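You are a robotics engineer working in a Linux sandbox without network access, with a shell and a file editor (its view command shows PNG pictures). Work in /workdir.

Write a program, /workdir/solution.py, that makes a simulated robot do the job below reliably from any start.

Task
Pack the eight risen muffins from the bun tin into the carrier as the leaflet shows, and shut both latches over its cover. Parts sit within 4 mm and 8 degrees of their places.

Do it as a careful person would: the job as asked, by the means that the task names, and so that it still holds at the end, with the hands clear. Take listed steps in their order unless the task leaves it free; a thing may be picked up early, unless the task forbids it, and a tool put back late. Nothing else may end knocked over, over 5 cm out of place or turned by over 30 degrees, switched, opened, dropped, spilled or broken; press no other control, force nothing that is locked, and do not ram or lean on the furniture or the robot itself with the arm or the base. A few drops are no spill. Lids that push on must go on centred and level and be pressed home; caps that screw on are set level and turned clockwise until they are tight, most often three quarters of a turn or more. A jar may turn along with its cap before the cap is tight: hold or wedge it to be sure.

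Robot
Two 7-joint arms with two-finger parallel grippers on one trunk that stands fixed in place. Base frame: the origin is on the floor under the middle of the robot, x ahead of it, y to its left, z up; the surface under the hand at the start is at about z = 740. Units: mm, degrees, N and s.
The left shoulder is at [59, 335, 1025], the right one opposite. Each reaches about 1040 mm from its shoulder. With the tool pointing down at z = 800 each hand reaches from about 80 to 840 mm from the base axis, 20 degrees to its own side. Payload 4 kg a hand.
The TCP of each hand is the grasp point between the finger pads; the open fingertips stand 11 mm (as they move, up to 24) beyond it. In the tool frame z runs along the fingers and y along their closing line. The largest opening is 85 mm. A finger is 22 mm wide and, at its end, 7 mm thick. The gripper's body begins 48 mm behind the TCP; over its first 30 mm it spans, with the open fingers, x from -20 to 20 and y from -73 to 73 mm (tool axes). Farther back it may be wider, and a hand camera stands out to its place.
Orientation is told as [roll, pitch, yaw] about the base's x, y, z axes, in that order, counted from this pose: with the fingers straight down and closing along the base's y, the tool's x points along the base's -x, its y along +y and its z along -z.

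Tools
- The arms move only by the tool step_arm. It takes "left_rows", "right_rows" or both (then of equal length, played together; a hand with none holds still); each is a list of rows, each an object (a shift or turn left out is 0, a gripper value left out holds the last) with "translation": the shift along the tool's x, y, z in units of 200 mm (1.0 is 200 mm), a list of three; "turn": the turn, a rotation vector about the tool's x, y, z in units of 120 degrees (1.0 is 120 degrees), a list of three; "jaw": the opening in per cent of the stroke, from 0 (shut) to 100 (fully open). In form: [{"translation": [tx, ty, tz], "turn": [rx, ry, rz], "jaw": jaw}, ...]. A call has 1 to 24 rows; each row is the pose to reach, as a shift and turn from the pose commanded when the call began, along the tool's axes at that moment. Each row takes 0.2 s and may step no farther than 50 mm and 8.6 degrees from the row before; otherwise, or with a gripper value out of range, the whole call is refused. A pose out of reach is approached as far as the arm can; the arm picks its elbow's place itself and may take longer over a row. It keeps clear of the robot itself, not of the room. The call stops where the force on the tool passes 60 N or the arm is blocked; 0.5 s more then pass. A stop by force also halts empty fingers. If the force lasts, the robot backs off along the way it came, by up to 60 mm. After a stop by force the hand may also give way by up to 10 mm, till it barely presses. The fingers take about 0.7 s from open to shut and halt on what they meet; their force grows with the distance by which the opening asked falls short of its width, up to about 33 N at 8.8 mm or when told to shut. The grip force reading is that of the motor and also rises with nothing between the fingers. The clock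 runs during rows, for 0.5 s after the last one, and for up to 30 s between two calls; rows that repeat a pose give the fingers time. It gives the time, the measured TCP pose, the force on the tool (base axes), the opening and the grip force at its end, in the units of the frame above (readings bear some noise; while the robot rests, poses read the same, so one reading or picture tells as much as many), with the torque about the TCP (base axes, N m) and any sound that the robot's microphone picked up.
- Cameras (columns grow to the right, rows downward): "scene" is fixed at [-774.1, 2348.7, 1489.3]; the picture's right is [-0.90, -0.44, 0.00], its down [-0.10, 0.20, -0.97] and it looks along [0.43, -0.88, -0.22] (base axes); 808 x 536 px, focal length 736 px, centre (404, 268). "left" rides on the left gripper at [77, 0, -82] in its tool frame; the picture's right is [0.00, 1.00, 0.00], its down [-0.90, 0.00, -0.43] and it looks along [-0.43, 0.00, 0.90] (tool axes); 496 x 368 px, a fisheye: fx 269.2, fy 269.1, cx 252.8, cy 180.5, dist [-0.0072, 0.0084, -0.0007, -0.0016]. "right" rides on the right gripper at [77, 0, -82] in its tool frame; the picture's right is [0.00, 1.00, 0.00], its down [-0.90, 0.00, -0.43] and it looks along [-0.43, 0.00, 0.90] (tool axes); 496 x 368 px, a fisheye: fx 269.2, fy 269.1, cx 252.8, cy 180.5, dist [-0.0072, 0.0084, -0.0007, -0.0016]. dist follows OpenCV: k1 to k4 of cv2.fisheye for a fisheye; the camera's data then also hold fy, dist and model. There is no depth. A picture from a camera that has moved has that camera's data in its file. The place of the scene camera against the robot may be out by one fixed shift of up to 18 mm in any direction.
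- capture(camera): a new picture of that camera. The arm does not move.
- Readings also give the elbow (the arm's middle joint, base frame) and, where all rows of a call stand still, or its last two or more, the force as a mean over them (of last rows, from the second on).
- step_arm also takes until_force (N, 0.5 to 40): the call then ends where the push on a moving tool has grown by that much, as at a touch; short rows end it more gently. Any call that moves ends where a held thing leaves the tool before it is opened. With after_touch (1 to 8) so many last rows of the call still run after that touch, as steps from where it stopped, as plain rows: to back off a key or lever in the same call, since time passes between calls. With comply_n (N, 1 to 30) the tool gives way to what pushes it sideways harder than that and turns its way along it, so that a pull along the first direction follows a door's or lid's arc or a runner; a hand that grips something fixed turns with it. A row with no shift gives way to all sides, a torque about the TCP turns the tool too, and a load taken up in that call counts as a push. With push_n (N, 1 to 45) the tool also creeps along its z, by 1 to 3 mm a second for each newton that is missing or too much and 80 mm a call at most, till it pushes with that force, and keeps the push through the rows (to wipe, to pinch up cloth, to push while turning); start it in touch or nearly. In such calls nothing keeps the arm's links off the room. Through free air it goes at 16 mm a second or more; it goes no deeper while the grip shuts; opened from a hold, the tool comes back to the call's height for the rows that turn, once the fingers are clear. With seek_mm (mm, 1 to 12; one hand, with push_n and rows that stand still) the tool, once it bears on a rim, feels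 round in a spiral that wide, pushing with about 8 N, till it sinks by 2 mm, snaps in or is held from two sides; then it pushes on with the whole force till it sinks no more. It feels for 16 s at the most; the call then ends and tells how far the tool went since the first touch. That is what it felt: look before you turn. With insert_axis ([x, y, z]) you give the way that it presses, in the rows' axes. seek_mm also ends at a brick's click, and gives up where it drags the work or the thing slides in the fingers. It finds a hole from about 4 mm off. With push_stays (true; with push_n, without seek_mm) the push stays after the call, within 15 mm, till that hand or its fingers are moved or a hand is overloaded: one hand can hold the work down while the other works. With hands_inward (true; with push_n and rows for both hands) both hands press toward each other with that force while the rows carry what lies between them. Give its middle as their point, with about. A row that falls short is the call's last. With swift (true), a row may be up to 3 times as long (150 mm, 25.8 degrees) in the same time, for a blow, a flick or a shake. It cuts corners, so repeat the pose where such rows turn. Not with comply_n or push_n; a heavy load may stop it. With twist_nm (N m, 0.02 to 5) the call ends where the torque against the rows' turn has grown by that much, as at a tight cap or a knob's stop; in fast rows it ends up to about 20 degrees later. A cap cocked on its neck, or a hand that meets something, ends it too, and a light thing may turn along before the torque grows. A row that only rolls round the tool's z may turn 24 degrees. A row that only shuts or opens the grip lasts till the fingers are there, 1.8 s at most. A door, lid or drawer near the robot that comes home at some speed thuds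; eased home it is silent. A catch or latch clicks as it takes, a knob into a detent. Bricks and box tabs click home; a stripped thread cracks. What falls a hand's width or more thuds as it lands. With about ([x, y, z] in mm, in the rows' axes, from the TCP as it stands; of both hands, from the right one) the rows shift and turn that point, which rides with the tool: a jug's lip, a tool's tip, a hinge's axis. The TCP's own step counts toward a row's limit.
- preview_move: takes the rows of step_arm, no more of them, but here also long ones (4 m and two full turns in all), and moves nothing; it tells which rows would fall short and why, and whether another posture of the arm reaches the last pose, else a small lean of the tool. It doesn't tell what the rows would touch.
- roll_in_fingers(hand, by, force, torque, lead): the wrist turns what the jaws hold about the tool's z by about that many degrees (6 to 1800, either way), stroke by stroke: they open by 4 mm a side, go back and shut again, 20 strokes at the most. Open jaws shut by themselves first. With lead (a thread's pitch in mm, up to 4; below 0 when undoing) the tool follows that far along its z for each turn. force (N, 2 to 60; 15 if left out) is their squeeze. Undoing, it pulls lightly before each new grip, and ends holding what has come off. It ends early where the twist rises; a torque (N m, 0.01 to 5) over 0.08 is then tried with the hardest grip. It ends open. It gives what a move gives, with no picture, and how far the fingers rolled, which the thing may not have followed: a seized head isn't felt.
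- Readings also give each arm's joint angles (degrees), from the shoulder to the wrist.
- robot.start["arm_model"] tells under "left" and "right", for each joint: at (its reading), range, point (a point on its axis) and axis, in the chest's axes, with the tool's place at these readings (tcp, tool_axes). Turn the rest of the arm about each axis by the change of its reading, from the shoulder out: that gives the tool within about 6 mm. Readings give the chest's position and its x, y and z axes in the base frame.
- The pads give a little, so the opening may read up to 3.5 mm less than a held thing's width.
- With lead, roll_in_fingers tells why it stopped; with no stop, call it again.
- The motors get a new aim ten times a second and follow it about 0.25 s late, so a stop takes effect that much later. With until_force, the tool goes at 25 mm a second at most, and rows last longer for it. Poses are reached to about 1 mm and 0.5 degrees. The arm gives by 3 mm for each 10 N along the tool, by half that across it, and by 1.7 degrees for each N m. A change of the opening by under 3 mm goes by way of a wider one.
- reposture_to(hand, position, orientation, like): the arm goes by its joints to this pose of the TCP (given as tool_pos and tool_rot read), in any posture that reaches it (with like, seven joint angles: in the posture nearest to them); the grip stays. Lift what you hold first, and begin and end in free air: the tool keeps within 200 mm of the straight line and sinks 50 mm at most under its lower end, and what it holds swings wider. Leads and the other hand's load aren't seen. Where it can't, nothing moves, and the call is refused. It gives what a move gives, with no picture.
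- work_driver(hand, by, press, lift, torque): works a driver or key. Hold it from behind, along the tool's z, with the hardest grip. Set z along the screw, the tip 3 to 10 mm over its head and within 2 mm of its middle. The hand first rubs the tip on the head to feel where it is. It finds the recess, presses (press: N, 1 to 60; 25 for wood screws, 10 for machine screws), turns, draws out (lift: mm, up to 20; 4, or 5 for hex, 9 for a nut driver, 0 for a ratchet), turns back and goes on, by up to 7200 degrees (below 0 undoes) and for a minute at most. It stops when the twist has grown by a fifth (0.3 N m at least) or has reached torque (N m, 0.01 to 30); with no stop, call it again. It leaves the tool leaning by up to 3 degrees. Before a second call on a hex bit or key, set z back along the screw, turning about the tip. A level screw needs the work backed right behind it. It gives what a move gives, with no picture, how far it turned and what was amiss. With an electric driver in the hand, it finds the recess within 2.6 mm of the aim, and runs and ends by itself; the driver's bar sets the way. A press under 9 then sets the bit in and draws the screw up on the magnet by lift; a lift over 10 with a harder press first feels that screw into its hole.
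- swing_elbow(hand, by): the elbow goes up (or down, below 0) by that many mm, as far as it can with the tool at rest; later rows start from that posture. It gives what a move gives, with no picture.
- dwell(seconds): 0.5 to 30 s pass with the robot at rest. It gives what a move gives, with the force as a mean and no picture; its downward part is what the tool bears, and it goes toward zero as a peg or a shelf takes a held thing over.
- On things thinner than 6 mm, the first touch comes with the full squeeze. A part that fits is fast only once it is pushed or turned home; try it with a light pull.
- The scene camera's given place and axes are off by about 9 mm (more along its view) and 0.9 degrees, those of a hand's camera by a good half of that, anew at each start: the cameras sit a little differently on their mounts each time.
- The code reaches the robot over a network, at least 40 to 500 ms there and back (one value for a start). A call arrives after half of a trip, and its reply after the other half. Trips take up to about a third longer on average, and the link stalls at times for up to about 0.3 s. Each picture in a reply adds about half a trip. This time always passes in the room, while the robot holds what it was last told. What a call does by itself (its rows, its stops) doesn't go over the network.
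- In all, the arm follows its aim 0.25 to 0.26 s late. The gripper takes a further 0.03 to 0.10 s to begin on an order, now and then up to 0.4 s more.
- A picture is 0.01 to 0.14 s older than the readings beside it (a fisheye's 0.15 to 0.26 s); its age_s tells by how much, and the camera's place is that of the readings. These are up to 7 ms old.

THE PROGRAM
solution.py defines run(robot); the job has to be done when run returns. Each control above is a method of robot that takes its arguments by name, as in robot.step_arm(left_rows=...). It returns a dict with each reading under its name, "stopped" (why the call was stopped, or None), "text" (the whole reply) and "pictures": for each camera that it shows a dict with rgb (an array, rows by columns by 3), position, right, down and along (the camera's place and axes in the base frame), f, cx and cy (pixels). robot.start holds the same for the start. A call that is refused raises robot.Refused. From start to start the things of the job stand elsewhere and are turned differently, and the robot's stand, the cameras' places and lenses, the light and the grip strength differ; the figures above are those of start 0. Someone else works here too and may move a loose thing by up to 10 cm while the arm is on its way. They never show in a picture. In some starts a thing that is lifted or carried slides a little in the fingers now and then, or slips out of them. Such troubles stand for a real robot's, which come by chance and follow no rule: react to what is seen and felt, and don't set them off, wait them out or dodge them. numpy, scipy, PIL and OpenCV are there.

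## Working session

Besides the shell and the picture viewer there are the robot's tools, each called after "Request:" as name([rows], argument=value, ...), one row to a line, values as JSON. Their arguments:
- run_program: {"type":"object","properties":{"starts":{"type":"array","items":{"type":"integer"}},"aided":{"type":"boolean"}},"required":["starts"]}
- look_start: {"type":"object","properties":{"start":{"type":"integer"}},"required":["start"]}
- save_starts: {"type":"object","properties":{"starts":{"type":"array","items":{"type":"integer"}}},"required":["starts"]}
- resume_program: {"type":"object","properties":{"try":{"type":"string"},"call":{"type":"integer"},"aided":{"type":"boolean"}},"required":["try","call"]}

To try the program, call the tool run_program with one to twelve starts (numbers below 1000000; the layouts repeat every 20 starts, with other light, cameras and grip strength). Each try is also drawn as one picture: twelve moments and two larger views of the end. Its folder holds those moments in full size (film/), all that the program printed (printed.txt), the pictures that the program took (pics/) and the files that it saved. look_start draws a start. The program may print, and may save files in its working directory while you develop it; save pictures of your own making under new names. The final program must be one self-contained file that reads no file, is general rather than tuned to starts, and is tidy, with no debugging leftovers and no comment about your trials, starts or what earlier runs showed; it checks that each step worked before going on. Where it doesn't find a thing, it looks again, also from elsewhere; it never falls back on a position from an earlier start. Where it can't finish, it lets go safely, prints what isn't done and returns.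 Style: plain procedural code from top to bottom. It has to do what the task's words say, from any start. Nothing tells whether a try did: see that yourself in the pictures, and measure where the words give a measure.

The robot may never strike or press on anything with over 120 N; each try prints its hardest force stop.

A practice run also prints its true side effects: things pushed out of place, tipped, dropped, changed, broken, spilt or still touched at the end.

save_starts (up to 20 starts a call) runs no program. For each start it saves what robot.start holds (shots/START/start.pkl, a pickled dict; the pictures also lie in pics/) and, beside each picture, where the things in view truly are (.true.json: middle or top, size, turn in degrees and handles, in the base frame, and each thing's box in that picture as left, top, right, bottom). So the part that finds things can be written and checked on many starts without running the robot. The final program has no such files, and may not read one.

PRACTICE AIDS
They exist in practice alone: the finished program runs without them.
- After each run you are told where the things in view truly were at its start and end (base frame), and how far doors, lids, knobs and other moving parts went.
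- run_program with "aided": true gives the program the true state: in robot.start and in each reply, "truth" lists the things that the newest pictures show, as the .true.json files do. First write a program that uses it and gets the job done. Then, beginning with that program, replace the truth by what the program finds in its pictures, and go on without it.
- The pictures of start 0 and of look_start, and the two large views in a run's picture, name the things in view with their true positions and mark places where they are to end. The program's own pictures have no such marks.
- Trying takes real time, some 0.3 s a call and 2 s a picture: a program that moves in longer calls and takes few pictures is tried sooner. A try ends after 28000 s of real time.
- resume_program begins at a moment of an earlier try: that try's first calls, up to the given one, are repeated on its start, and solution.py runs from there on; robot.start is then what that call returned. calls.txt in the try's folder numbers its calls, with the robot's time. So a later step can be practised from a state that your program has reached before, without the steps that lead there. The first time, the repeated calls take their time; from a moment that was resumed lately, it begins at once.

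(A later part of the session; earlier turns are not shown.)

View /workdir/v/a.png

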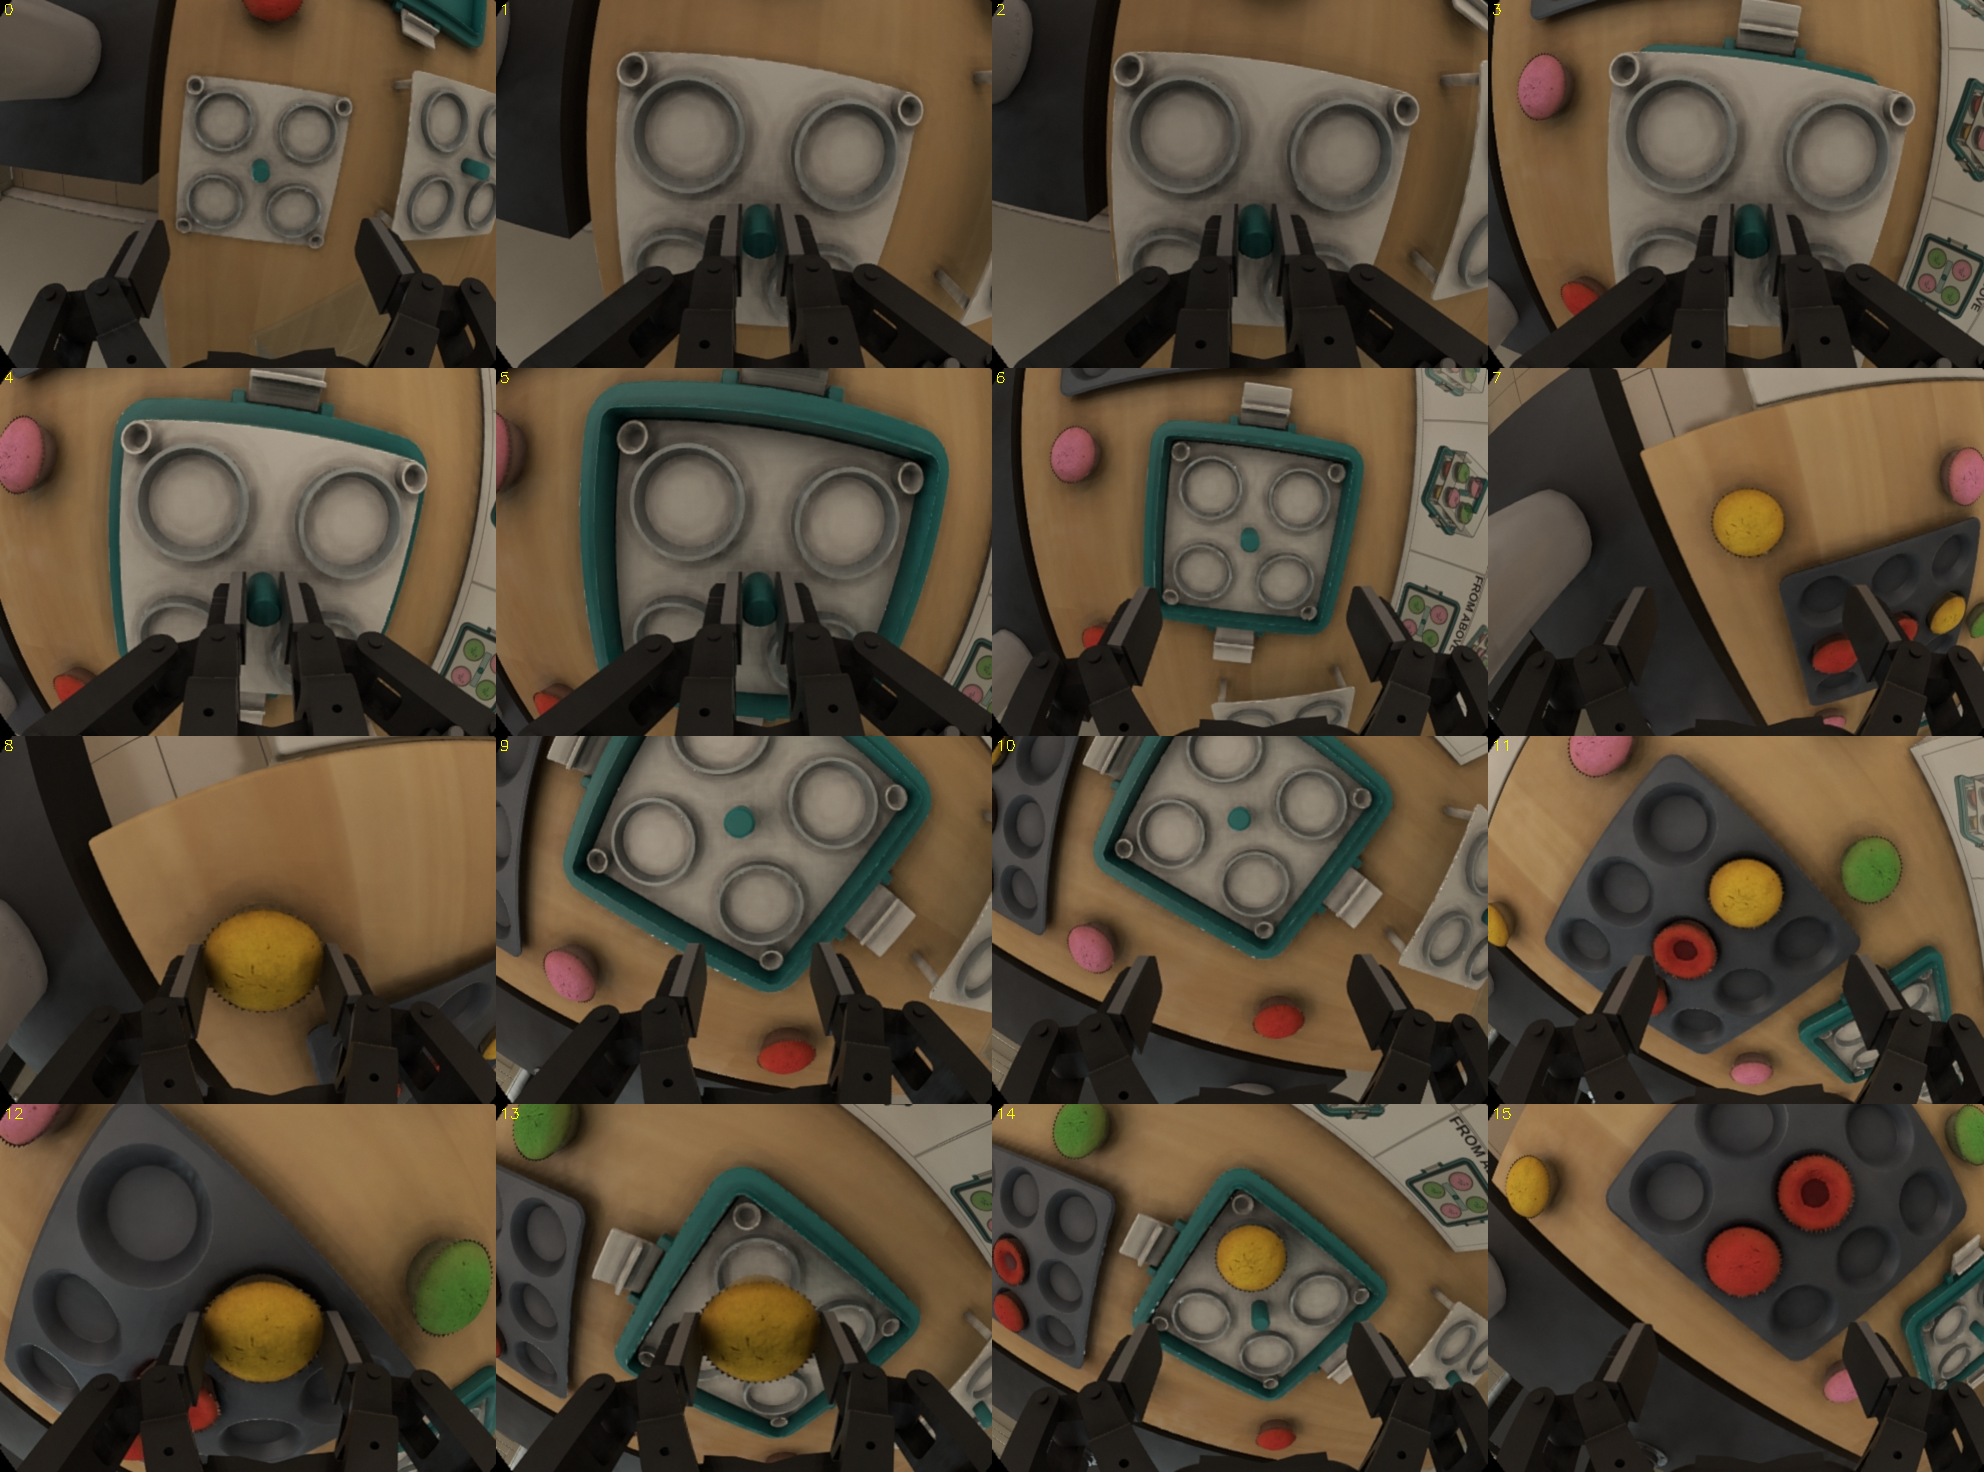

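View /workdir/v/b.png

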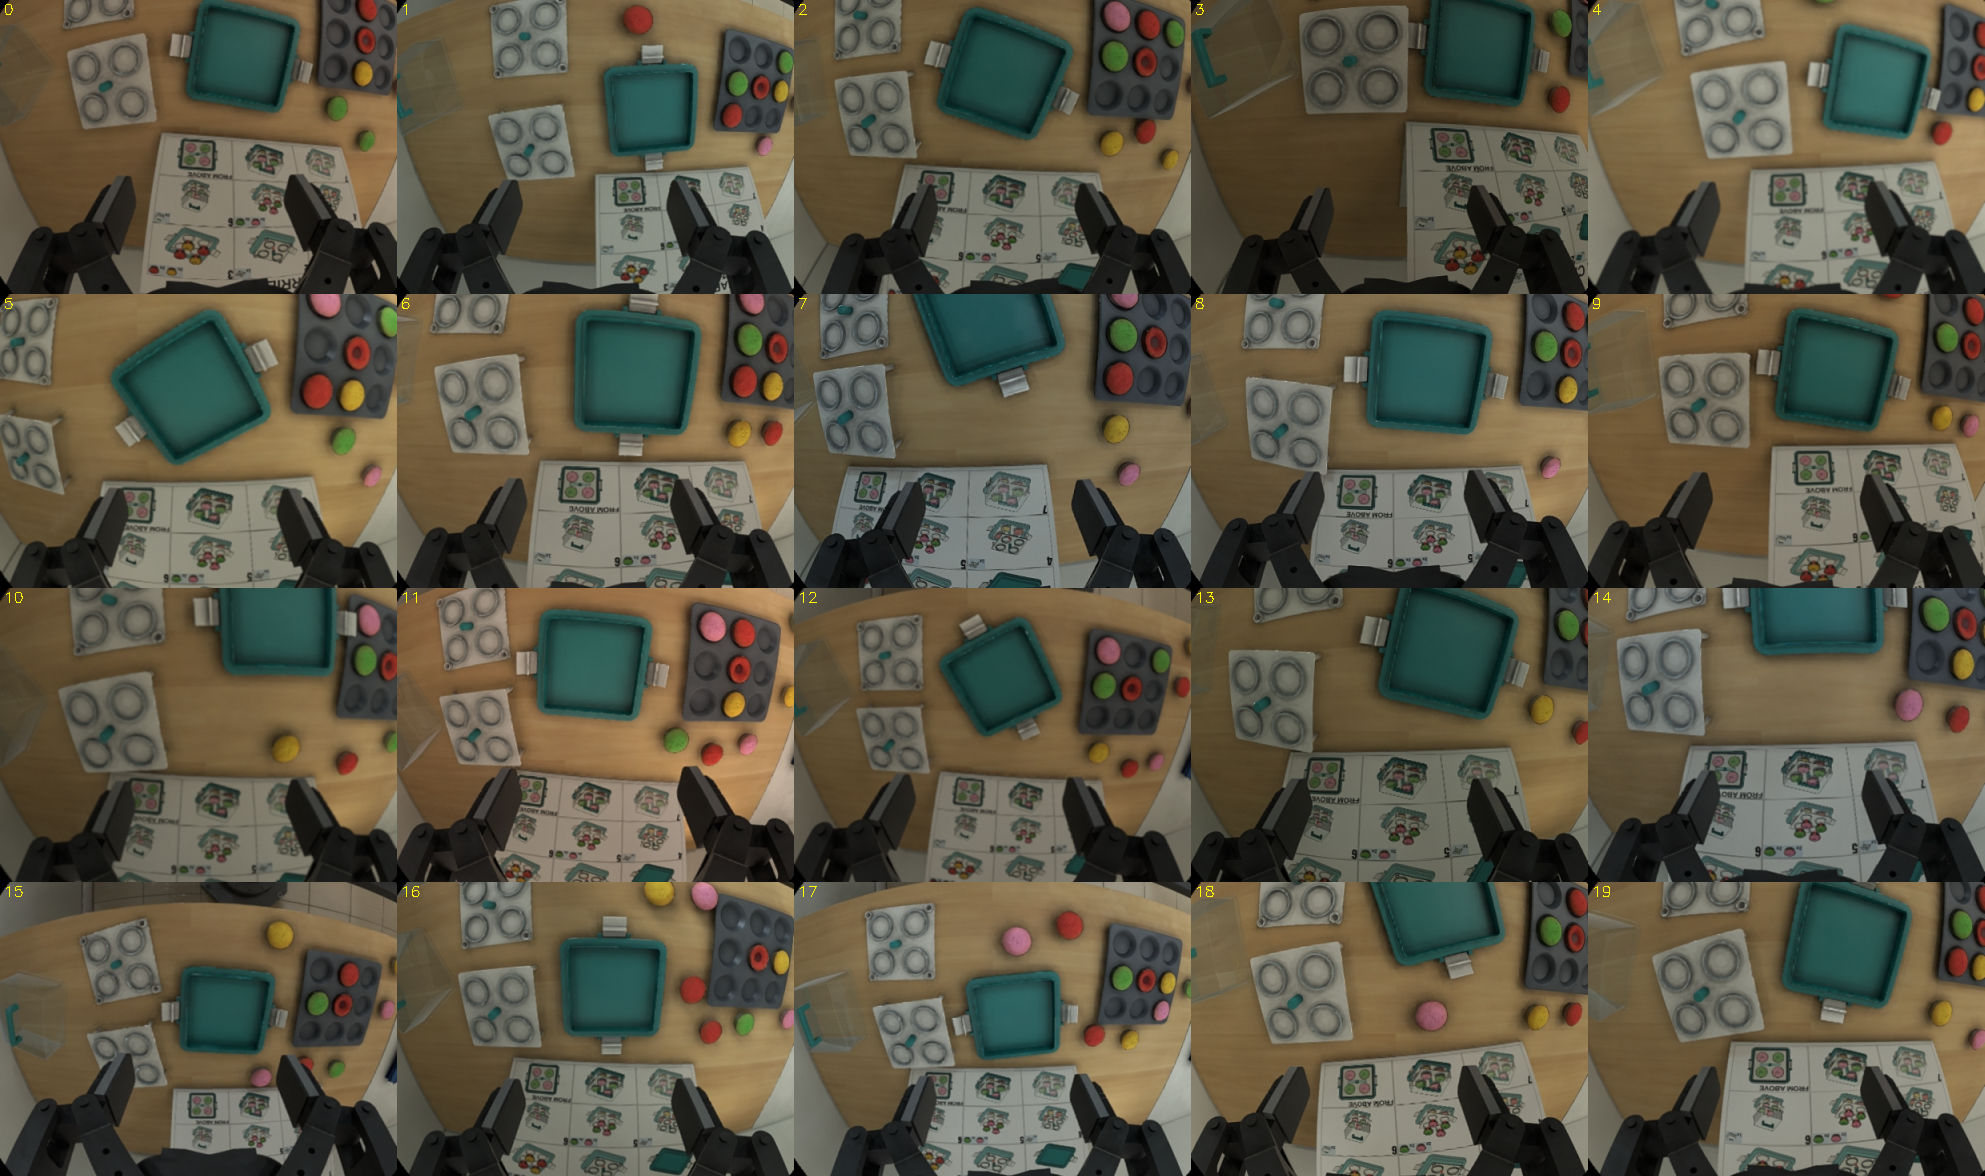

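```bash
cd /workdir && mkdir -p src && cat > src/motion.py <<'E'
import types

import cv2
import numpy as np
from scipy.optimize import least_squares
from scipy.spatial.transform import Rotation

TABLE = 740.0
UP = np.array([0.0, 0.0, 1.0])
SHOULDER = {'right': np.array([59.0, -335.0, 1025.0]), 'left': np.array([59.0, 335.0, 1025.0])}
CAMERA = np.array([77.0, 0.0, -82.0])
S = types.SimpleNamespace()


def rot(e):
    return Rotation.from_euler('xyz', e, degrees=True).as_matrix() @ np.diag([-1.0, 1.0, -1.0])


def wrap(a, period=360.0):
    return (a + period / 2) % period - period / 2


def measured(hand='right'):
    e = np.array(S.reply[hand + '_tool_rot'], float)
    e[2] = S.aim[hand][1][2] + wrap(e[2] - S.aim[hand][1][2])
    return np.array(S.reply[hand + '_tool_pos'], float), e


def azimuth(p, hand='right'):
    return np.degrees(np.arctan2(p[1] - SHOULDER[hand][1], p[0] - SHOULDER[hand][0]))


def follow(way, hand='right', jaw=None, **guard):
    while way:
        part, way = way[:24], way[24:]
        p0, R0 = S.aim[hand][0], rot(S.aim[hand][1])
        rows = [{'translation': list(R0.T @ (p - p0) / 200),
                 'turn': list(Rotation.from_matrix(R0.T @ rot(e)).as_rotvec(degrees=True) / 120)} for p, e in part]
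        if jaw is not None:
            rows = [dict(row, jaw=jaw / 0.85) for row in rows]
        S.reply = S.robot.step_arm(**{hand + '_rows': rows}, **guard)
        S.aim[hand] = part[-1]
        p, e = measured(hand)
        if S.reply['stopped'] or 'out of reach' in S.reply['text']:
            S.aim[hand] = (p, e)
            return False
        if not way:
            S.aim[hand] = (0.75 * part[-1][0] + 0.25 * p, 0.75 * part[-1][1] + 0.25 * e)
    return True


def line(a, b, step=45.0):
    n = int(np.ceil(max(np.linalg.norm(b[0] - a[0]) / step, np.abs(b[1] - a[1]).sum() / 8, 1)))
    return [(a[0] + (b[0] - a[0]) * i / n, a[1] + (b[1] - a[1]) * i / n) for i in range(1, n + 1)]


def move(p, e=None, hand='right', jaw=None, step=45.0, rest=2, **guard):
    goal = (np.array(p, float), S.aim[hand][1] if e is None else np.array(e, float))
    return follow(line(S.aim[hand], goal, step) + [goal] * rest, hand, jaw, **guard)
E
cat > src/collect.py <<'E'

import pickle
def snap(tag):
    r=S.robot.capture(camera='right')
    pickle.dump(dict(tag=tag,pic=r['pictures']['right'],pose=measured(),aim=S.aim['right'],truth=r.get('truth'),gap=S.reply['right_finger_gap'],joints=S.reply['right_joint angles']),open('shots.pks','ab'))
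def cam(c,e,tag):
    ok=move(np.array(c,float)-rot(e)@CAMERA,e)
    if not ok: print(tag,c,e,S.reply['stopped'],[l for l in S.reply['text'].split('\n') if 'reach' in l])
    snap(tag)
    return ok
def run(robot):
    S.robot,S.reply=robot,robot.start
    S.aim={h:(np.array(S.reply[h+'_tool_pos'],float),np.array(S.reply[h+'_tool_rot'],float)) for h in SHOULDER}
    T={}
    move([260,560,1080],[0,0,90],'left',rest=0)
    move([400,-200,1090],[0,10,-40],rest=0)
    for c,e in [((480,110,1170),(0,22,-80)),((330,170,1170),(0,22,-135)),((480,-100,1190),(0,18,-170)),((330,-330,1200),(0,18,-180)),((470,-590,1190),(0,18,-215)),((350,-600,1190),(0,15,-260))]:
        cam(c,e,'survey')
        for t in S.robot.capture(camera='scene')['truth'] if 0 else []: T[t['name']]=t
    with open('shots.pks','rb') as f:
        try:
            while 1:
                for t in pickle.load(f)['truth']: T[t['name']]=t
        except EOFError: pass
    h=np.array(T['carrier cover']['centre']); cam([h[0],h[1],1050],(0,10,azimuth(h)-215),'cover')
    b=np.array(T['carrier base']['centre']); a=azimuth(b)
    for dy,hh,off,p in [(-270,290,0,15),(-190,230,60,0),(-110,330,30,15),(-30,220,80,0)]:
        y=a+dy; d=np.array([np.cos(np.radians(y)),np.sin(np.radians(y)),0])
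        cam(np.array([b[0],b[1],740+hh])-off*d,(0,p,y),'base')
E
cat src/motion.py src/collect.py > solution.py
```

```text
(no output)
```

Request:
run_program(starts=[1,2,3,4], aided=true)

```text
start 1: the program ran to its end; ended at 37 s after 24 calls; force stops 0; side effects: none; picture: runs/009_start1/film.png
truly, at the start (base frame, mm): carrier base middle [496.0, -193.0, 751.0], turned -174.0 degrees; flat deck middle [344.0, -443.0, 756.0], turned -89.0 degrees; legged deck middle [559.0, -439.0, 779.0], turned -84.0 degrees; small red muffin middle [317.0, -235.0, 756.0], turned -114.0 degrees; small yellow muffin middle [420.0, 138.0, 759.0], turned 40.0 degrees; small red muffin middle [493.0, -8.0, 759.0], turned 31.0 degrees; small yellow muffin middle [328.0, 254.0, 756.0], turned 82.0 degrees; small green muffin middle [347.0, 138.0, 759.0], turned -7.0 degrees; small pink muffin middle [444.0, 237.0, 756.0], turned -89.0 degrees; small green muffin middle [420.0, -8.0, 759.0], turned 125.0 degrees; small pink muffin middle [570.0, 131.0, 756.0], turned -109.0 degrees; carrier cover middle [415.0, -723.0, 801.0], turned 15.0 degrees; sunken muffin middle [420.0, 65.0, 755.0], turned 12.0 degrees; bun tin middle [420.0, 65.0, 748.0], turned -90.0 degrees; carrier right latch middle [382.0, -205.0, 755.0], turned to 65.0 degrees (shut 0.0, open 65.0); carrier left latch middle [610.0, -181.0, 755.0], turned to 65.0 degrees (shut 0.0, open 65.0)
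truly, at the end (base frame, mm): carrier base middle [496.0, -193.0, 751.0], turned -174.0 degrees; flat deck middle [344.0, -443.0, 756.0], turned -89.0 degrees; legged deck middle [559.0, -439.0, 779.0], turned -84.0 degrees; small red muffin middle [317.0, -235.0, 756.0], turned -114.0 degrees; small yellow muffin middle [420.0, 138.0, 759.0], turned 40.0 degrees; small red muffin middle [493.0, -8.0, 759.0], turned 31.0 degrees; small yellow muffin middle [328.0, 254.0, 756.0], turned 82.0 degrees; small green muffin middle [347.0, 138.0, 759.0], turned -7.0 degrees; small pink muffin middle [444.0, 237.0, 756.0], turned -89.0 degrees; small green muffin middle [420.0, -8.0, 759.0], turned 125.0 degrees; small pink muffin middle [570.0, 131.0, 756.0], turned -109.0 degrees; carrier cover middle [415.0, -723.0, 801.0], turned 15.0 degrees; carrier right latch middle [382.0, -205.0, 755.0], turned to 65.0 degrees (shut 0.0, open 65.0); carrier left latch middle [610.0, -181.0, 755.0], turned to 65.0 degrees (shut 0.0, open 65.0); carrier leaflet middle [741.0, -99.0, 873.0], turned -89.0 degrees; sunken muffin middle [420.0, 65.0, 755.0], turned 12.0 degrees
truly, parts that move: carrier right latch turns from 0 (shut) to 65 (open) degrees: 65 at the start, 65 to 65 on the way, 65 at the end; carrier left latch turns from 0 (shut) to 65 (open) degrees: 65 at the start, 65 to 65 on the way, 65 at the end

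start 2: the program ran to its end; ended at 38 s after 24 calls; force stops 0; side effects: none; picture: runs/009_start2/film.png
truly, at the start (base frame, mm): carrier base middle [468.0, -202.0, 751.0], turned -110.0 degrees; flat deck middle [335.0, -457.0, 756.0], turned -93.0 degrees; legged deck middle [525.0, -433.0, 779.0], turned -91.0 degrees; small red muffin middle [347.0, 65.0, 759.0], turned -35.0 degrees; small yellow muffin middle [590.0, 17.0, 756.0], turned -66.0 degrees; small red muffin middle [562.0, 100.0, 756.0], turned -176.0 degrees; small yellow muffin middle [633.0, 213.0, 756.0], turned 50.0 degrees; small green muffin middle [347.0, 138.0, 759.0], turned -7.0 degrees; small pink muffin middle [347.0, -8.0, 759.0], turned 78.0 degrees; small green muffin middle [420.0, -8.0, 759.0], turned 125.0 degrees; small pink muffin middle [445.0, 247.0, 756.0], turned 117.0 degrees; carrier cover middle [433.0, -679.0, 801.0], turned -1.0 degrees; carrier left latch middle [508.0, -94.0, 755.0], turned to 65.0 degrees (shut 0.0, open 65.0); carrier right latch middle [429.0, -310.0, 755.0], turned to 65.0 degrees (shut 0.0, open 65.0); sunken muffin middle [420.0, 65.0, 755.0], turned 12.0 degrees; bun tin middle [420.0, 65.0, 748.0], turned -90.0 degrees
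truly, at the end (base frame, mm): carrier base middle [468.0, -202.0, 751.0], turned -110.0 degrees; flat deck middle [335.0, -457.0, 756.0], turned -93.0 degrees; legged deck middle [525.0, -433.0, 779.0], turned -91.0 degrees; small red muffin middle [347.0, 65.0, 759.0], turned -35.0 degrees; small yellow muffin middle [590.0, 17.0, 756.0], turned -66.0 degrees; small red muffin middle [562.0, 100.0, 756.0], turned -176.0 degrees; small yellow muffin middle [633.0, 213.0, 756.0], turned 50.0 degrees; small green muffin middle [347.0, 138.0, 759.0], turned -7.0 degrees; small pink muffin middle [347.0, -8.0, 759.0], turned 78.0 degrees; small green muffin middle [420.0, -8.0, 759.0], turned 125.0 degrees; small pink muffin middle [445.0, 247.0, 756.0], turned 117.0 degrees; carrier cover middle [433.0, -679.0, 801.0], turned -1.0 degrees; carrier right latch middle [429.0, -310.0, 755.0], turned to 65.0 degrees (shut 0.0, open 65.0); carrier left latch middle [508.0, -94.0, 755.0], turned to 65.0 degrees (shut 0.0, open 65.0); carrier leaflet middle [752.0, -203.0, 873.0], turned -93.0 degrees; sunken muffin middle [420.0, 65.0, 755.0], turned 12.0 degrees
truly, parts that move: carrier left latch turns from 0 (shut) to 65 (open) degrees: 65 at the start, 65 to 65 on the way, 65 at the end; carrier right latch turns from 0 (shut) to 65 (open) degrees: 65 at the start, 65 to 65 on the way, 65 at the end

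start 3: the program ran to its end; ended at 32 s after 24 calls; force stops 0; side effects: none; picture: runs/009_start3/film.png
truly, at the start (base frame, mm): carrier base middle [461.0, -198.0, 751.0], turned -94.0 degrees; flat deck middle [298.0, -408.0, 756.0], turned -89.0 degrees; legged deck middle [488.0, -405.0, 779.0], turned -91.0 degrees; small red muffin middle [281.0, -125.0, 756.0], turned 15.0 degrees; small yellow muffin middle [370.0, 188.0, 759.0], turned 40.0 degrees; small red muffin middle [537.0, -17.0, 756.0], turned -114.0 degrees; small yellow muffin middle [565.0, 201.0, 756.0], turned -86.0 degrees; small green muffin middle [498.0, 293.0, 756.0], turned 155.0 degrees; small pink muffin middle [297.0, 42.0, 759.0], turned 78.0 degrees; small green muffin middle [388.0, -35.0, 756.0], turned -98.0 degrees; small pink muffin middle [325.0, 306.0, 756.0], turned -111.0 degrees; carrier cover middle [447.0, -621.0, 801.0], turned -162.0 degrees; carrier right latch middle [452.0, -312.0, 755.0], turned to 65.0 degrees (shut 0.0, open 65.0); carrier leaflet middle [703.0, -122.0, 873.0], turned -93.0 degrees; sunken muffin middle [370.0, 115.0, 755.0], turned 12.0 degrees; bun tin middle [370.0, 115.0, 748.0], turned -90.0 degrees
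truly, at the end (base frame, mm): carrier base middle [461.0, -198.0, 751.0], turned -94.0 degrees; flat deck middle [298.0, -408.0, 756.0], turned -89.0 degrees; legged deck middle [488.0, -405.0, 779.0], turned -91.0 degrees; small red muffin middle [281.0, -125.0, 756.0], turned 15.0 degrees; small yellow muffin middle [370.0, 188.0, 759.0], turned 40.0 degrees; small red muffin middle [537.0, -17.0, 756.0], turned -114.0 degrees; small yellow muffin middle [565.0, 201.0, 756.0], turned -86.0 degrees; small green muffin middle [498.0, 293.0, 756.0], turned 155.0 degrees; small pink muffin middle [297.0, 42.0, 759.0], turned 78.0 degrees; small green muffin middle [388.0, -35.0, 756.0], turned -98.0 degrees; small pink muffin middle [325.0, 306.0, 756.0], turned -111.0 degrees; carrier cover middle [447.0, -621.0, 801.0], turned -162.0 degrees; carrier left latch middle [470.0, -84.0, 755.0], turned to 65.0 degrees (shut 0.0, open 65.0); carrier right latch middle [452.0, -312.0, 755.0], turned to 65.0 degrees (shut 0.0, open 65.0); carrier leaflet middle [703.0, -122.0, 873.0], turned -93.0 degrees; sunken muffin middle [370.0, 115.0, 755.0], turned 12.0 degrees
truly, parts that move: carrier right latch turns from 0 (shut) to 65 (open) degrees: 65 at the start, 65 to 65 on the way, 65 at the end; carrier left latch turns from 0 (shut) to 65 (open) degrees: 65 at the start, 65 to 65 on the way, 65 at the end
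survey (480, 110, 1170) (0, 22, -80) None ['right hand out of reach, approached as far as the arm can: row 1 (row 1: joint 6, 7 at its end (1 is at the shoulder); short by 35.0 mm and 6.0 degrees)']
survey (330, 170, 1170) (0, 22, -135) None ['right hand out of reach, approached as far as the arm can: row 1 (row 1: joint 6, 7 at its end (1 is at the shoulder); short by 24.0 mm and 7.0 degrees)']
survey (480, -100, 1190) (0, 18, -170) None ['right hand out of reach, approached as far as the arm can: row 1 (row 1: joint 6, 7 at its end (1 is at the shoulder); short by 6.0 mm and 7.0 degrees)']
survey (330, -330, 1200) (0, 18, -180) None ['right hand out of reach, approached as far as the arm can: row 1 (row 1: joint 6, 7 at its end (1 is at the shoulder); short by 7.0 mm and 7.0 degrees)']
survey (470, -590, 1190) (0, 18, -215) None ['right hand out of reach, approached as far as the arm can: row 1 (row 1: joint 6, 7 at its end (1 is at the shoulder); short by 12.0 mm and 7.0 degrees)']
survey (350, -600, 1190) (0, 15, -260) None ['right hand out of reach, approached as far as the arm can: row 1 (row 1: joint 6, 7 at its end (1 is at the shoulder); short by 9.0 mm and 7.0 degrees)']

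start 4: the program ran to its end; ended at 42 s after 24 calls; force stops 0; side effects: none; picture: runs/009_start4/film.png
truly, at the start (base frame, mm): carrier base middle [440.0, -133.0, 751.0], turned -97.0 degrees; flat deck middle [294.0, -423.0, 756.0], turned -82.0 degrees; legged deck middle [484.0, -374.0, 779.0], turned -86.0 degrees; small red muffin middle [297.0, 115.0, 759.0], turned -35.0 degrees; small yellow muffin middle [370.0, 188.0, 759.0], turned 40.0 degrees; small red muffin middle [527.0, 31.0, 756.0], turned 107.0 degrees; small yellow muffin middle [443.0, 115.0, 759.0], turned 106.0 degrees; small green muffin middle [387.0, 311.0, 756.0], turned 136.0 degrees; small pink muffin middle [276.0, 257.0, 756.0], turned -136.0 degrees; small green muffin middle [276.0, -240.0, 756.0], turned -166.0 degrees; small pink muffin middle [497.0, 251.0, 757.0], turned -133.0 degrees; carrier cover middle [354.0, -647.0, 801.0], turned 19.0 degrees; carrier right latch middle [426.0, -247.0, 755.0], turned to 65.0 degrees (shut 0.0, open 65.0); sunken muffin middle [370.0, 115.0, 755.0], turned 12.0 degrees; bun tin middle [370.0, 115.0, 748.0], turned -90.0 degrees; carrier left latch middle [454.0, -20.0, 755.0], turned to 65.0 degrees (shut 0.0, open 65.0)
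truly, at the end (base frame, mm): carrier base middle [440.0, -133.0, 751.0], turned -97.0 degrees; flat deck middle [294.0, -423.0, 756.0], turned -82.0 degrees; legged deck middle [484.0, -374.0, 779.0], turned -86.0 degrees; small red muffin middle [297.0, 115.0, 759.0], turned -35.0 degrees; small yellow muffin middle [370.0, 188.0, 759.0], turned 40.0 degrees; small red muffin middle [527.0, 31.0, 756.0], turned 107.0 degrees; small yellow muffin middle [443.0, 115.0, 759.0], turned 106.0 degrees; small green muffin middle [387.0, 311.0, 756.0], turned 136.0 degrees; small pink muffin middle [276.0, 257.0, 756.0], turned -136.0 degrees; small green muffin middle [276.0, -240.0, 756.0], turned -166.0 degrees; small pink muffin middle [497.0, 251.0, 757.0], turned -133.0 degrees; carrier cover middle [354.0, -647.0, 801.0], turned 19.0 degrees; carrier left latch middle [454.0, -20.0, 755.0], turned to 65.0 degrees (shut 0.0, open 65.0); carrier right latch middle [426.0, -247.0, 755.0], turned to 65.0 degrees (shut 0.0, open 65.0); carrier leaflet middle [706.0, -164.0, 873.0], turned -88.0 degrees; sunken muffin middle [370.0, 115.0, 755.0], turned 12.0 degrees
truly, parts that move: carrier right latch turns from 0 (shut) to 65 (open) degrees: 65 at the start, 65 to 65 on the way, 65 at the end; carrier left latch turns from 0 (shut) to 65 (open) degrees: 65 at the start, 65 to 65 on the way, 65 at the end
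```

```bash
ls /workdir/runs
```

```text
002_start2
003_start0
004_start0
005_start0
006_start0
007_start0
008_start0
009_start1
009_start2
009_start3
009_start4
```

```bash
cd /workdir && python - <<'E'
import pickle,numpy as np
for s in range(20):
    d=pickle.load(open(f'shots/{s}/start.pkl','rb'))
    p=d['right_tool_pos'];q=d['left_tool_pos']
    print(s,p,round(np.degrees(np.arctan2(p[1]+335,p[0]-59))),d['right_joint angles'],d['right_elbow'],'| L',d['left_joint angles'])
def load(f):
    o=[]
    with open(f,'rb') as h:
        try:
            while 1:o.append(pickle.load(h))
        except EOFError: return o
for s in (1,3):
  for x in load(f'runs/009_start{s}/shots.pks'): print(x['tag'],x['pose'],x['joints'],(x['pose'][0]-x['aim'][0]).round(1))
E
ls -la --time-style=full-iso runs/009_start*/shots.pks runs/009_start*/solution.py; cat runs/009_start3/calls.txt | head
```

```text
0 [495.6, -223.6, 1064.5] 14 [-23.5, 31.3, -64.0, 78.4, 27.9, 86.9, 141.6] [250.6, -426.4, 1387.3] | L [-10.2, 24.8, -35.5, 86.6, 14.7, 73.3, 152.9]
1 [448.4, -307.2, 1078.7] 4 [-47.7, 32.7, -85.9, 86.9, 32.6, 90.4, 142.9] [200.8, -499.8, 1383.2] | L [7.6, 21.3, -31.3, 82.2, 11.0, 79.6, 140.8]
2 [502.5, -207.5, 1024.8] 16 [-19.1, 32.4, -58.2, 82.1, 27.5, 80.5, 140.5] [264.4, -408.3, 1380.8] | L [-11.2, 26.2, -39.0, 85.3, 16.8, 74.5, 150.5]
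3 [559.5, -343.6, 1005.3] -1 [27.9, 33.7, 51.9, 78.7, -26.3, 80.0, -156.4] [276.9, -224.6, 1374.1] | L [-0.3, 17.5, -35.6, 82.5, 10.2, 83.2, 144.7]
4 [458.5, -291.8, 1034.2] 6 [-43.8, 38.1, -85.9, 91.5, 38.1, 86.3, 136.0] [236.5, -512.9, 1357.4] | L [14.5, 21.2, -23.8, 77.8, 8.5, 82.7, 142.0]
5 [510.0, -188.5, 987.0] 18 [-11.8, 32.7, -48.1, 84.5, 24.7, 73.8, 141.3] [278.2, -382.2, 1378.8] | L [-11.1, 24.3, -35.0, 88.3, 14.3, 71.9, 154.0]
6 [479.7, -255.4, 992.0] 11 [-25.2, 27.7, -52.8, 92.5, 23.0, 71.3, 148.1] [229.6, -417.3, 1398.7] | L [5.7, 32.5, -29.5, 76.5, 15.9, 75.1, 144.6]
7 [476.9, -261.5, 998.2] 10 [-35.6, 38.8, -77.5, 92.3, 38.4, 80.3, 133.9] [265.6, -491.8, 1357.3] | L [16.9, 22.8, -22.0, 80.1, 8.5, 78.7, 140.9]
8 [515.4, -173.2, 1000.1] 20 [-8.5, 32.8, -46.4, 80.9, 23.8, 76.3, 141.1] [281.5, -367.9, 1383.5] | L [-3.8, 23.2, -28.6, 79.3, 11.0, 80.3, 155.2]
9 [485.7, -244.4, 1023.7] 12 [-29.6, 33.2, -68.1, 86.9, 31.0, 80.8, 139.8] [253.9, -446.1, 1380.9] | L [-4.7, 28.9, -38.6, 77.4, 17.8, 79.7, 146.5]
10 [487.6, -239.9, 996.3] 13 [-24.7, 30.7, -57.5, 90.0, 26.6, 74.0, 143.4] [247.3, -424.8, 1388.9] | L [8.4, 17.7, -24.3, 87.0, 7.3, 76.9, 146.6]
11 [445.8, -112.8, 1049.0] 30 [4.5, 22.8, -37.0, 82.2, 13.7, 79.5, 138.1] [222.7, -323.9, 1414.2] | L [-5.0, 15.4, -36.8, 87.3, 9.3, 80.4, 147.7]
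12 [465.2, -280.9, 1084.8] 8 [-38.8, 28.6, -74.0, 82.6, 27.4, 88.9, 146.3] [209.6, -462.0, 1397.8] | L [0.5, 20.4, -37.9, 84.6, 12.6, 79.3, 141.0]
13 [500.9, -211.6, 997.0] 16 [-16.2, 30.6, -49.9, 86.3, 23.8, 74.2, 143.8] [260.3, -397.8, 1389.1] | L [-8.7, 29.3, -42.0, 81.6, 19.7, 76.5, 145.8]
14 [558.8, -284.8, 980.1] 6 [-26.3, 41.5, -59.8, 78.9, 35.7, 79.5, 146.7] [301.3, -457.9, 1343.9] | L [-4.6, 32.5, -44.3, 75.0, 22.3, 81.1, 141.5]
15 [410.3, -208.0, 1078.8] 20 [-32.9, 21.2, -72.7, 89.9, 20.3, 83.9, 139.1] [177.4, -416.5, 1415.8] | L [5.7, 20.9, -32.1, 85.1, 11.2, 77.2, 141.4]
16 [428.8, -165.9, 1058.4] 25 [-8.5, 18.2, -44.1, 87.9, 12.8, 79.1, 143.3] [187.5, -357.8, 1423.8] | L [-28.9, 26.4, -58.9, 86.3, 22.8, 80.1, 148.7]
17 [424.8, -176.2, 1078.8] 23 [-13.1, 17.3, -48.5, 86.1, 13.0, 82.4, 144.1] [177.3, -365.5, 1428.0] | L [-27.5, 29.1, -59.5, 88.7, 25.5, 76.9, 145.3]
18 [522.8, -346.2, 1011.4] -1 [37.5, 33.2, 66.6, 86.0, -30.6, 80.8, -149.4] [253.8, -192.1, 1375.3] | L [20.0, 22.1, -18.0, 76.7, 6.8, 82.2, 142.3]
19 [502.8, -375.1, 1004.0] -5 [39.8, 37.0, 78.6, 90.6, -36.5, 82.6, -138.5] [265.4, -172.1, 1358.1] | L [47.8, 22.1, 3.4, 89.2, -1.4, 68.7, 135.9]
survey (array([ 487.6,   72.6, 1065.4]), array([  0.2,  21.9, -80. ])) [8.6, 40.0, -52.5, 63.2, 14.6, 74.7, 48.5] [0.4 2.  0.2]
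survey (array([ 300.6,  141.3, 1064. ]), array([   0.2,   22. , -135.1])) [61.0, 16.5, -9.2, 88.0, 14.1, 56.3, -30.3] [-0.5  0.  -0.8]
survey (array([ 433.8, -110.1, 1087.7]), array([   0. ,   17.9, -170. ])) [39.6, 5.1, 4.3, 96.2, 8.0, 62.7, -28.0] [ 0.7 -1.3 -0.4]
survey (array([ 283.1, -331.1, 1097. ]), array([-1.000e-01,  1.800e+01, -1.801e+02])) [32.3, -28.8, 14.7, 118.7, 13.2, 72.3, -20.5] [ 0.7 -0.8 -0.9]
survey (array([ 431. , -563.7, 1087.2]), array([ 2.000e-01,  1.810e+01, -2.149e+02])) [23.1, 6.0, 61.2, 98.3, -6.5, 60.7, 4.5] [ 0.2 -0.9 -0.8]
survey (array([ 340.5, -548.4, 1091.4]), array([-1.000e-01,  1.500e+01, -2.598e+02])) [29.9, -4.5, 54.4, 102.6, 16.7, 71.9, -59.2] [-0.2 -0.6  0.4]
cover (array([ 408.1, -661.3,  958. ]), array([   0. ,    9.9, -262.6])) [-4.5, 29.1, 52.4, 96.7, -20.9, 57.3, -20.9] [0.9 0.5 1.6]
base (array([ 477.9, -141.1,  930.7]), array([ 1.000e-01,  1.520e+01, -2.519e+02])) [65.7, 36.1, 51.4, 93.2, -13.7, 63.7, -85.9] [-1.3  1.  -0.1]
base (array([ 478.9, -195.4,  888.3]), array([  -0.2,    0.2, -172. ])) [32.5, 28.4, 21.5, 102.2, -13.2, 51.6, 2.9] [-0.2 -0.   0.2]
base (array([ 496. , -217.4,  970.6]), array([  0.1,  15.2, -92.3])) [3.9, 21.7, -0.2, 96.2, -17.2, 61.4, 91.9] [ 0.6 -0.9 -0.2]
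base (array([ 492.6, -191.8,  878.1]), array([ -0.1,   0. , -11.8])) [8.5, 31.2, -13.4, 98.9, 9.1, 50.9, 142.4] [-0.3  0.4  0.1]
survey (array([ 412. , -211.2, 1081.5]), array([  0.2,   9. , -36.6])) [62.9, 49.6, 112.7, 88.2, -47.2, 117.3, -175.5] [0. 0. 0.]
survey (array([ 411. , -210.7, 1081.6]), array([  0.2,   9. , -36.6])) [63.1, 49.6, 112.8, 88.3, -47.1, 117.3, -175.5] [0. 0. 0.]
survey (array([ 411.1, -210.7, 1080.3]), array([  0.1,   9. , -37.1])) [63.0, 49.8, 112.9, 88.5, -47.3, 117.2, -175.8] [0. 0. 0.]
survey (array([ 409.8, -212.3, 1079.3]), array([  0.7,   9. , -37.6])) [63.1, 49.6, 113.2, 89.4, -47.3, 116.9, -175.7] [0. 0. 0.]
survey (array([ 409.4, -215.3, 1079.1]), array([  0.6,   9. , -38.6])) [62.5, 50.2, 114.0, 89.7, -47.6, 117.5, -175.5] [0. 0. 0.]
survey (array([ 408.5, -217.8, 1078.5]), array([   0.8,    8.5, -399.3])) [62.9, 50.2, 114.7, 90.5, -47.5, 116.9, -175.6] [0. 0. 0.]
cover (array([ 426.6, -562.6,  956.9]), array([   0.3,    9.7, -251.4])) [14.3, 24.7, 58.7, 105.1, -19.4, 54.5, -20.7] [-0.6  0.   0.8]
base (array([ 442.2, -148.9,  930.7]), array([ 1.000e-01,  1.500e+01, -2.511e+02])) [76.3, 37.0, 64.8, 100.3, -20.3, 63.0, -78.6] [-1.2 -0.9 -0.1]
base (array([ 442.8, -199.4,  888.7]), array([ 0.000e+00,  1.000e-01, -1.714e+02])) [43.1, 26.1, 33.7, 109.1, -18.5, 50.1, 8.5] [-1.1  0.9  0.5]
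base (array([ 460.6, -219.7,  970.5]), array([ -0.2,  15.4, -91.2])) [15.0, 17.8, 14.5, 102.5, -22.6, 61.8, 98.7] [ 0.1  1.1 -0.3]
base (array([ 458. , -197. ,  877.8]), array([  0. ,   0.2, -11.3])) [17.6, 26.8, -0.9, 105.9, 0.4, 47.5, 150.0] [-0.   0.3 -0.2]
-rw-r--r-- 1 agent agent 6056367 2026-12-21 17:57:02.737148627 +0000 runs/009_start1/shots.pks
-rw-r--r-- 1 agent agent    3727 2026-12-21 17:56:08.100728658 +0000 runs/009_start1/solution.py
-rw-r--r-- 1 agent agent 6057346 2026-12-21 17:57:05.513148792 +0000 runs/009_start2/shots.pks
-rw-r--r-- 1 agent agent    3727 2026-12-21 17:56:08.172611407 +0000 runs/009_start2/solution.py
-rw-r--r-- 1 agent agent 6059356 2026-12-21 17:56:58.001148346 +0000 runs/009_start3/shots.pks
-rw-r--r-- 1 agent agent    3727 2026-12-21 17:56:05.795730300 +0000 runs/009_start3/solution.py
-rw-r--r-- 1 agent agent 6058057 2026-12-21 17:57:02.749148628 +0000 runs/009_start4/shots.pks
-rw-r--r-- 1 agent agent    3727 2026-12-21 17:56:02.843049396 +0000 runs/009_start4/solution.py
1 3.8 s step_arm
2 5.9 s step_arm
3 6.8 s step_arm
4 6.9 s capture
5 7.8 s step_arm
6 8.0 s capture
7 8.9 s step_arm
8 9.1 s capture
9 10.0 s step_arm
10 10.2 s capture
```

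```bash
cd /workdir && python - <<'E'
s=open('src/collect.py').read()
s=s.replace("    T={}\n","    T={}\n    S.aim['right'][1][2]+=360*round((S.reply['right_joint angles'][6]-165+azimuth(S.aim['right'][0])-S.aim['right'][1][2])/360)\n")
s=s.replace("    move([400,-200,1090],[0,10,-40],rest=0)\n","    move([430,-200,1040],[0,10,np.clip(S.aim['right'][1][2],-280,-60)],rest=0)\n")
s=s.replace("T[t['name']]=t\n        except","T[t['name']]=t; T[t['name'],tuple(t['centre'])]=t\n        except")
s+='''    move(S.aim['right'][0]+[0,0,80])
    for n,z in [('flat deck',900),('legged deck',945)]:
        p=T[n]['centre']; move([p[0],p[1],z],(0,0,azimuth(p)-150)); snap(n)
    M=[t for k,t in T.items() if isinstance(k,tuple) and 'muffin' in k[0]]
    seen=set()
    for t in sorted(M,key=lambda t:t['centre'][1]):
        p=np.array(t['centre'],float); d=np.hypot(*(p-SHOULDER['right'])[:2])
        if t['name'] in seen or d>720 or p[0]>600: continue
        seen.add(t['name']); pitch=np.degrees(np.arcsin(np.clip((d-670)/309,0,1)))
        e=(0,pitch,azimuth(p)-180)
        move([p[0],p[1],762+100]-14*rot(e)[:,2],e); snap(t['name'])
'''
open('src/collect.py','w').write(s)
E
cat src/motion.py src/collect.py > solution.py
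```

```text
(no output)
```

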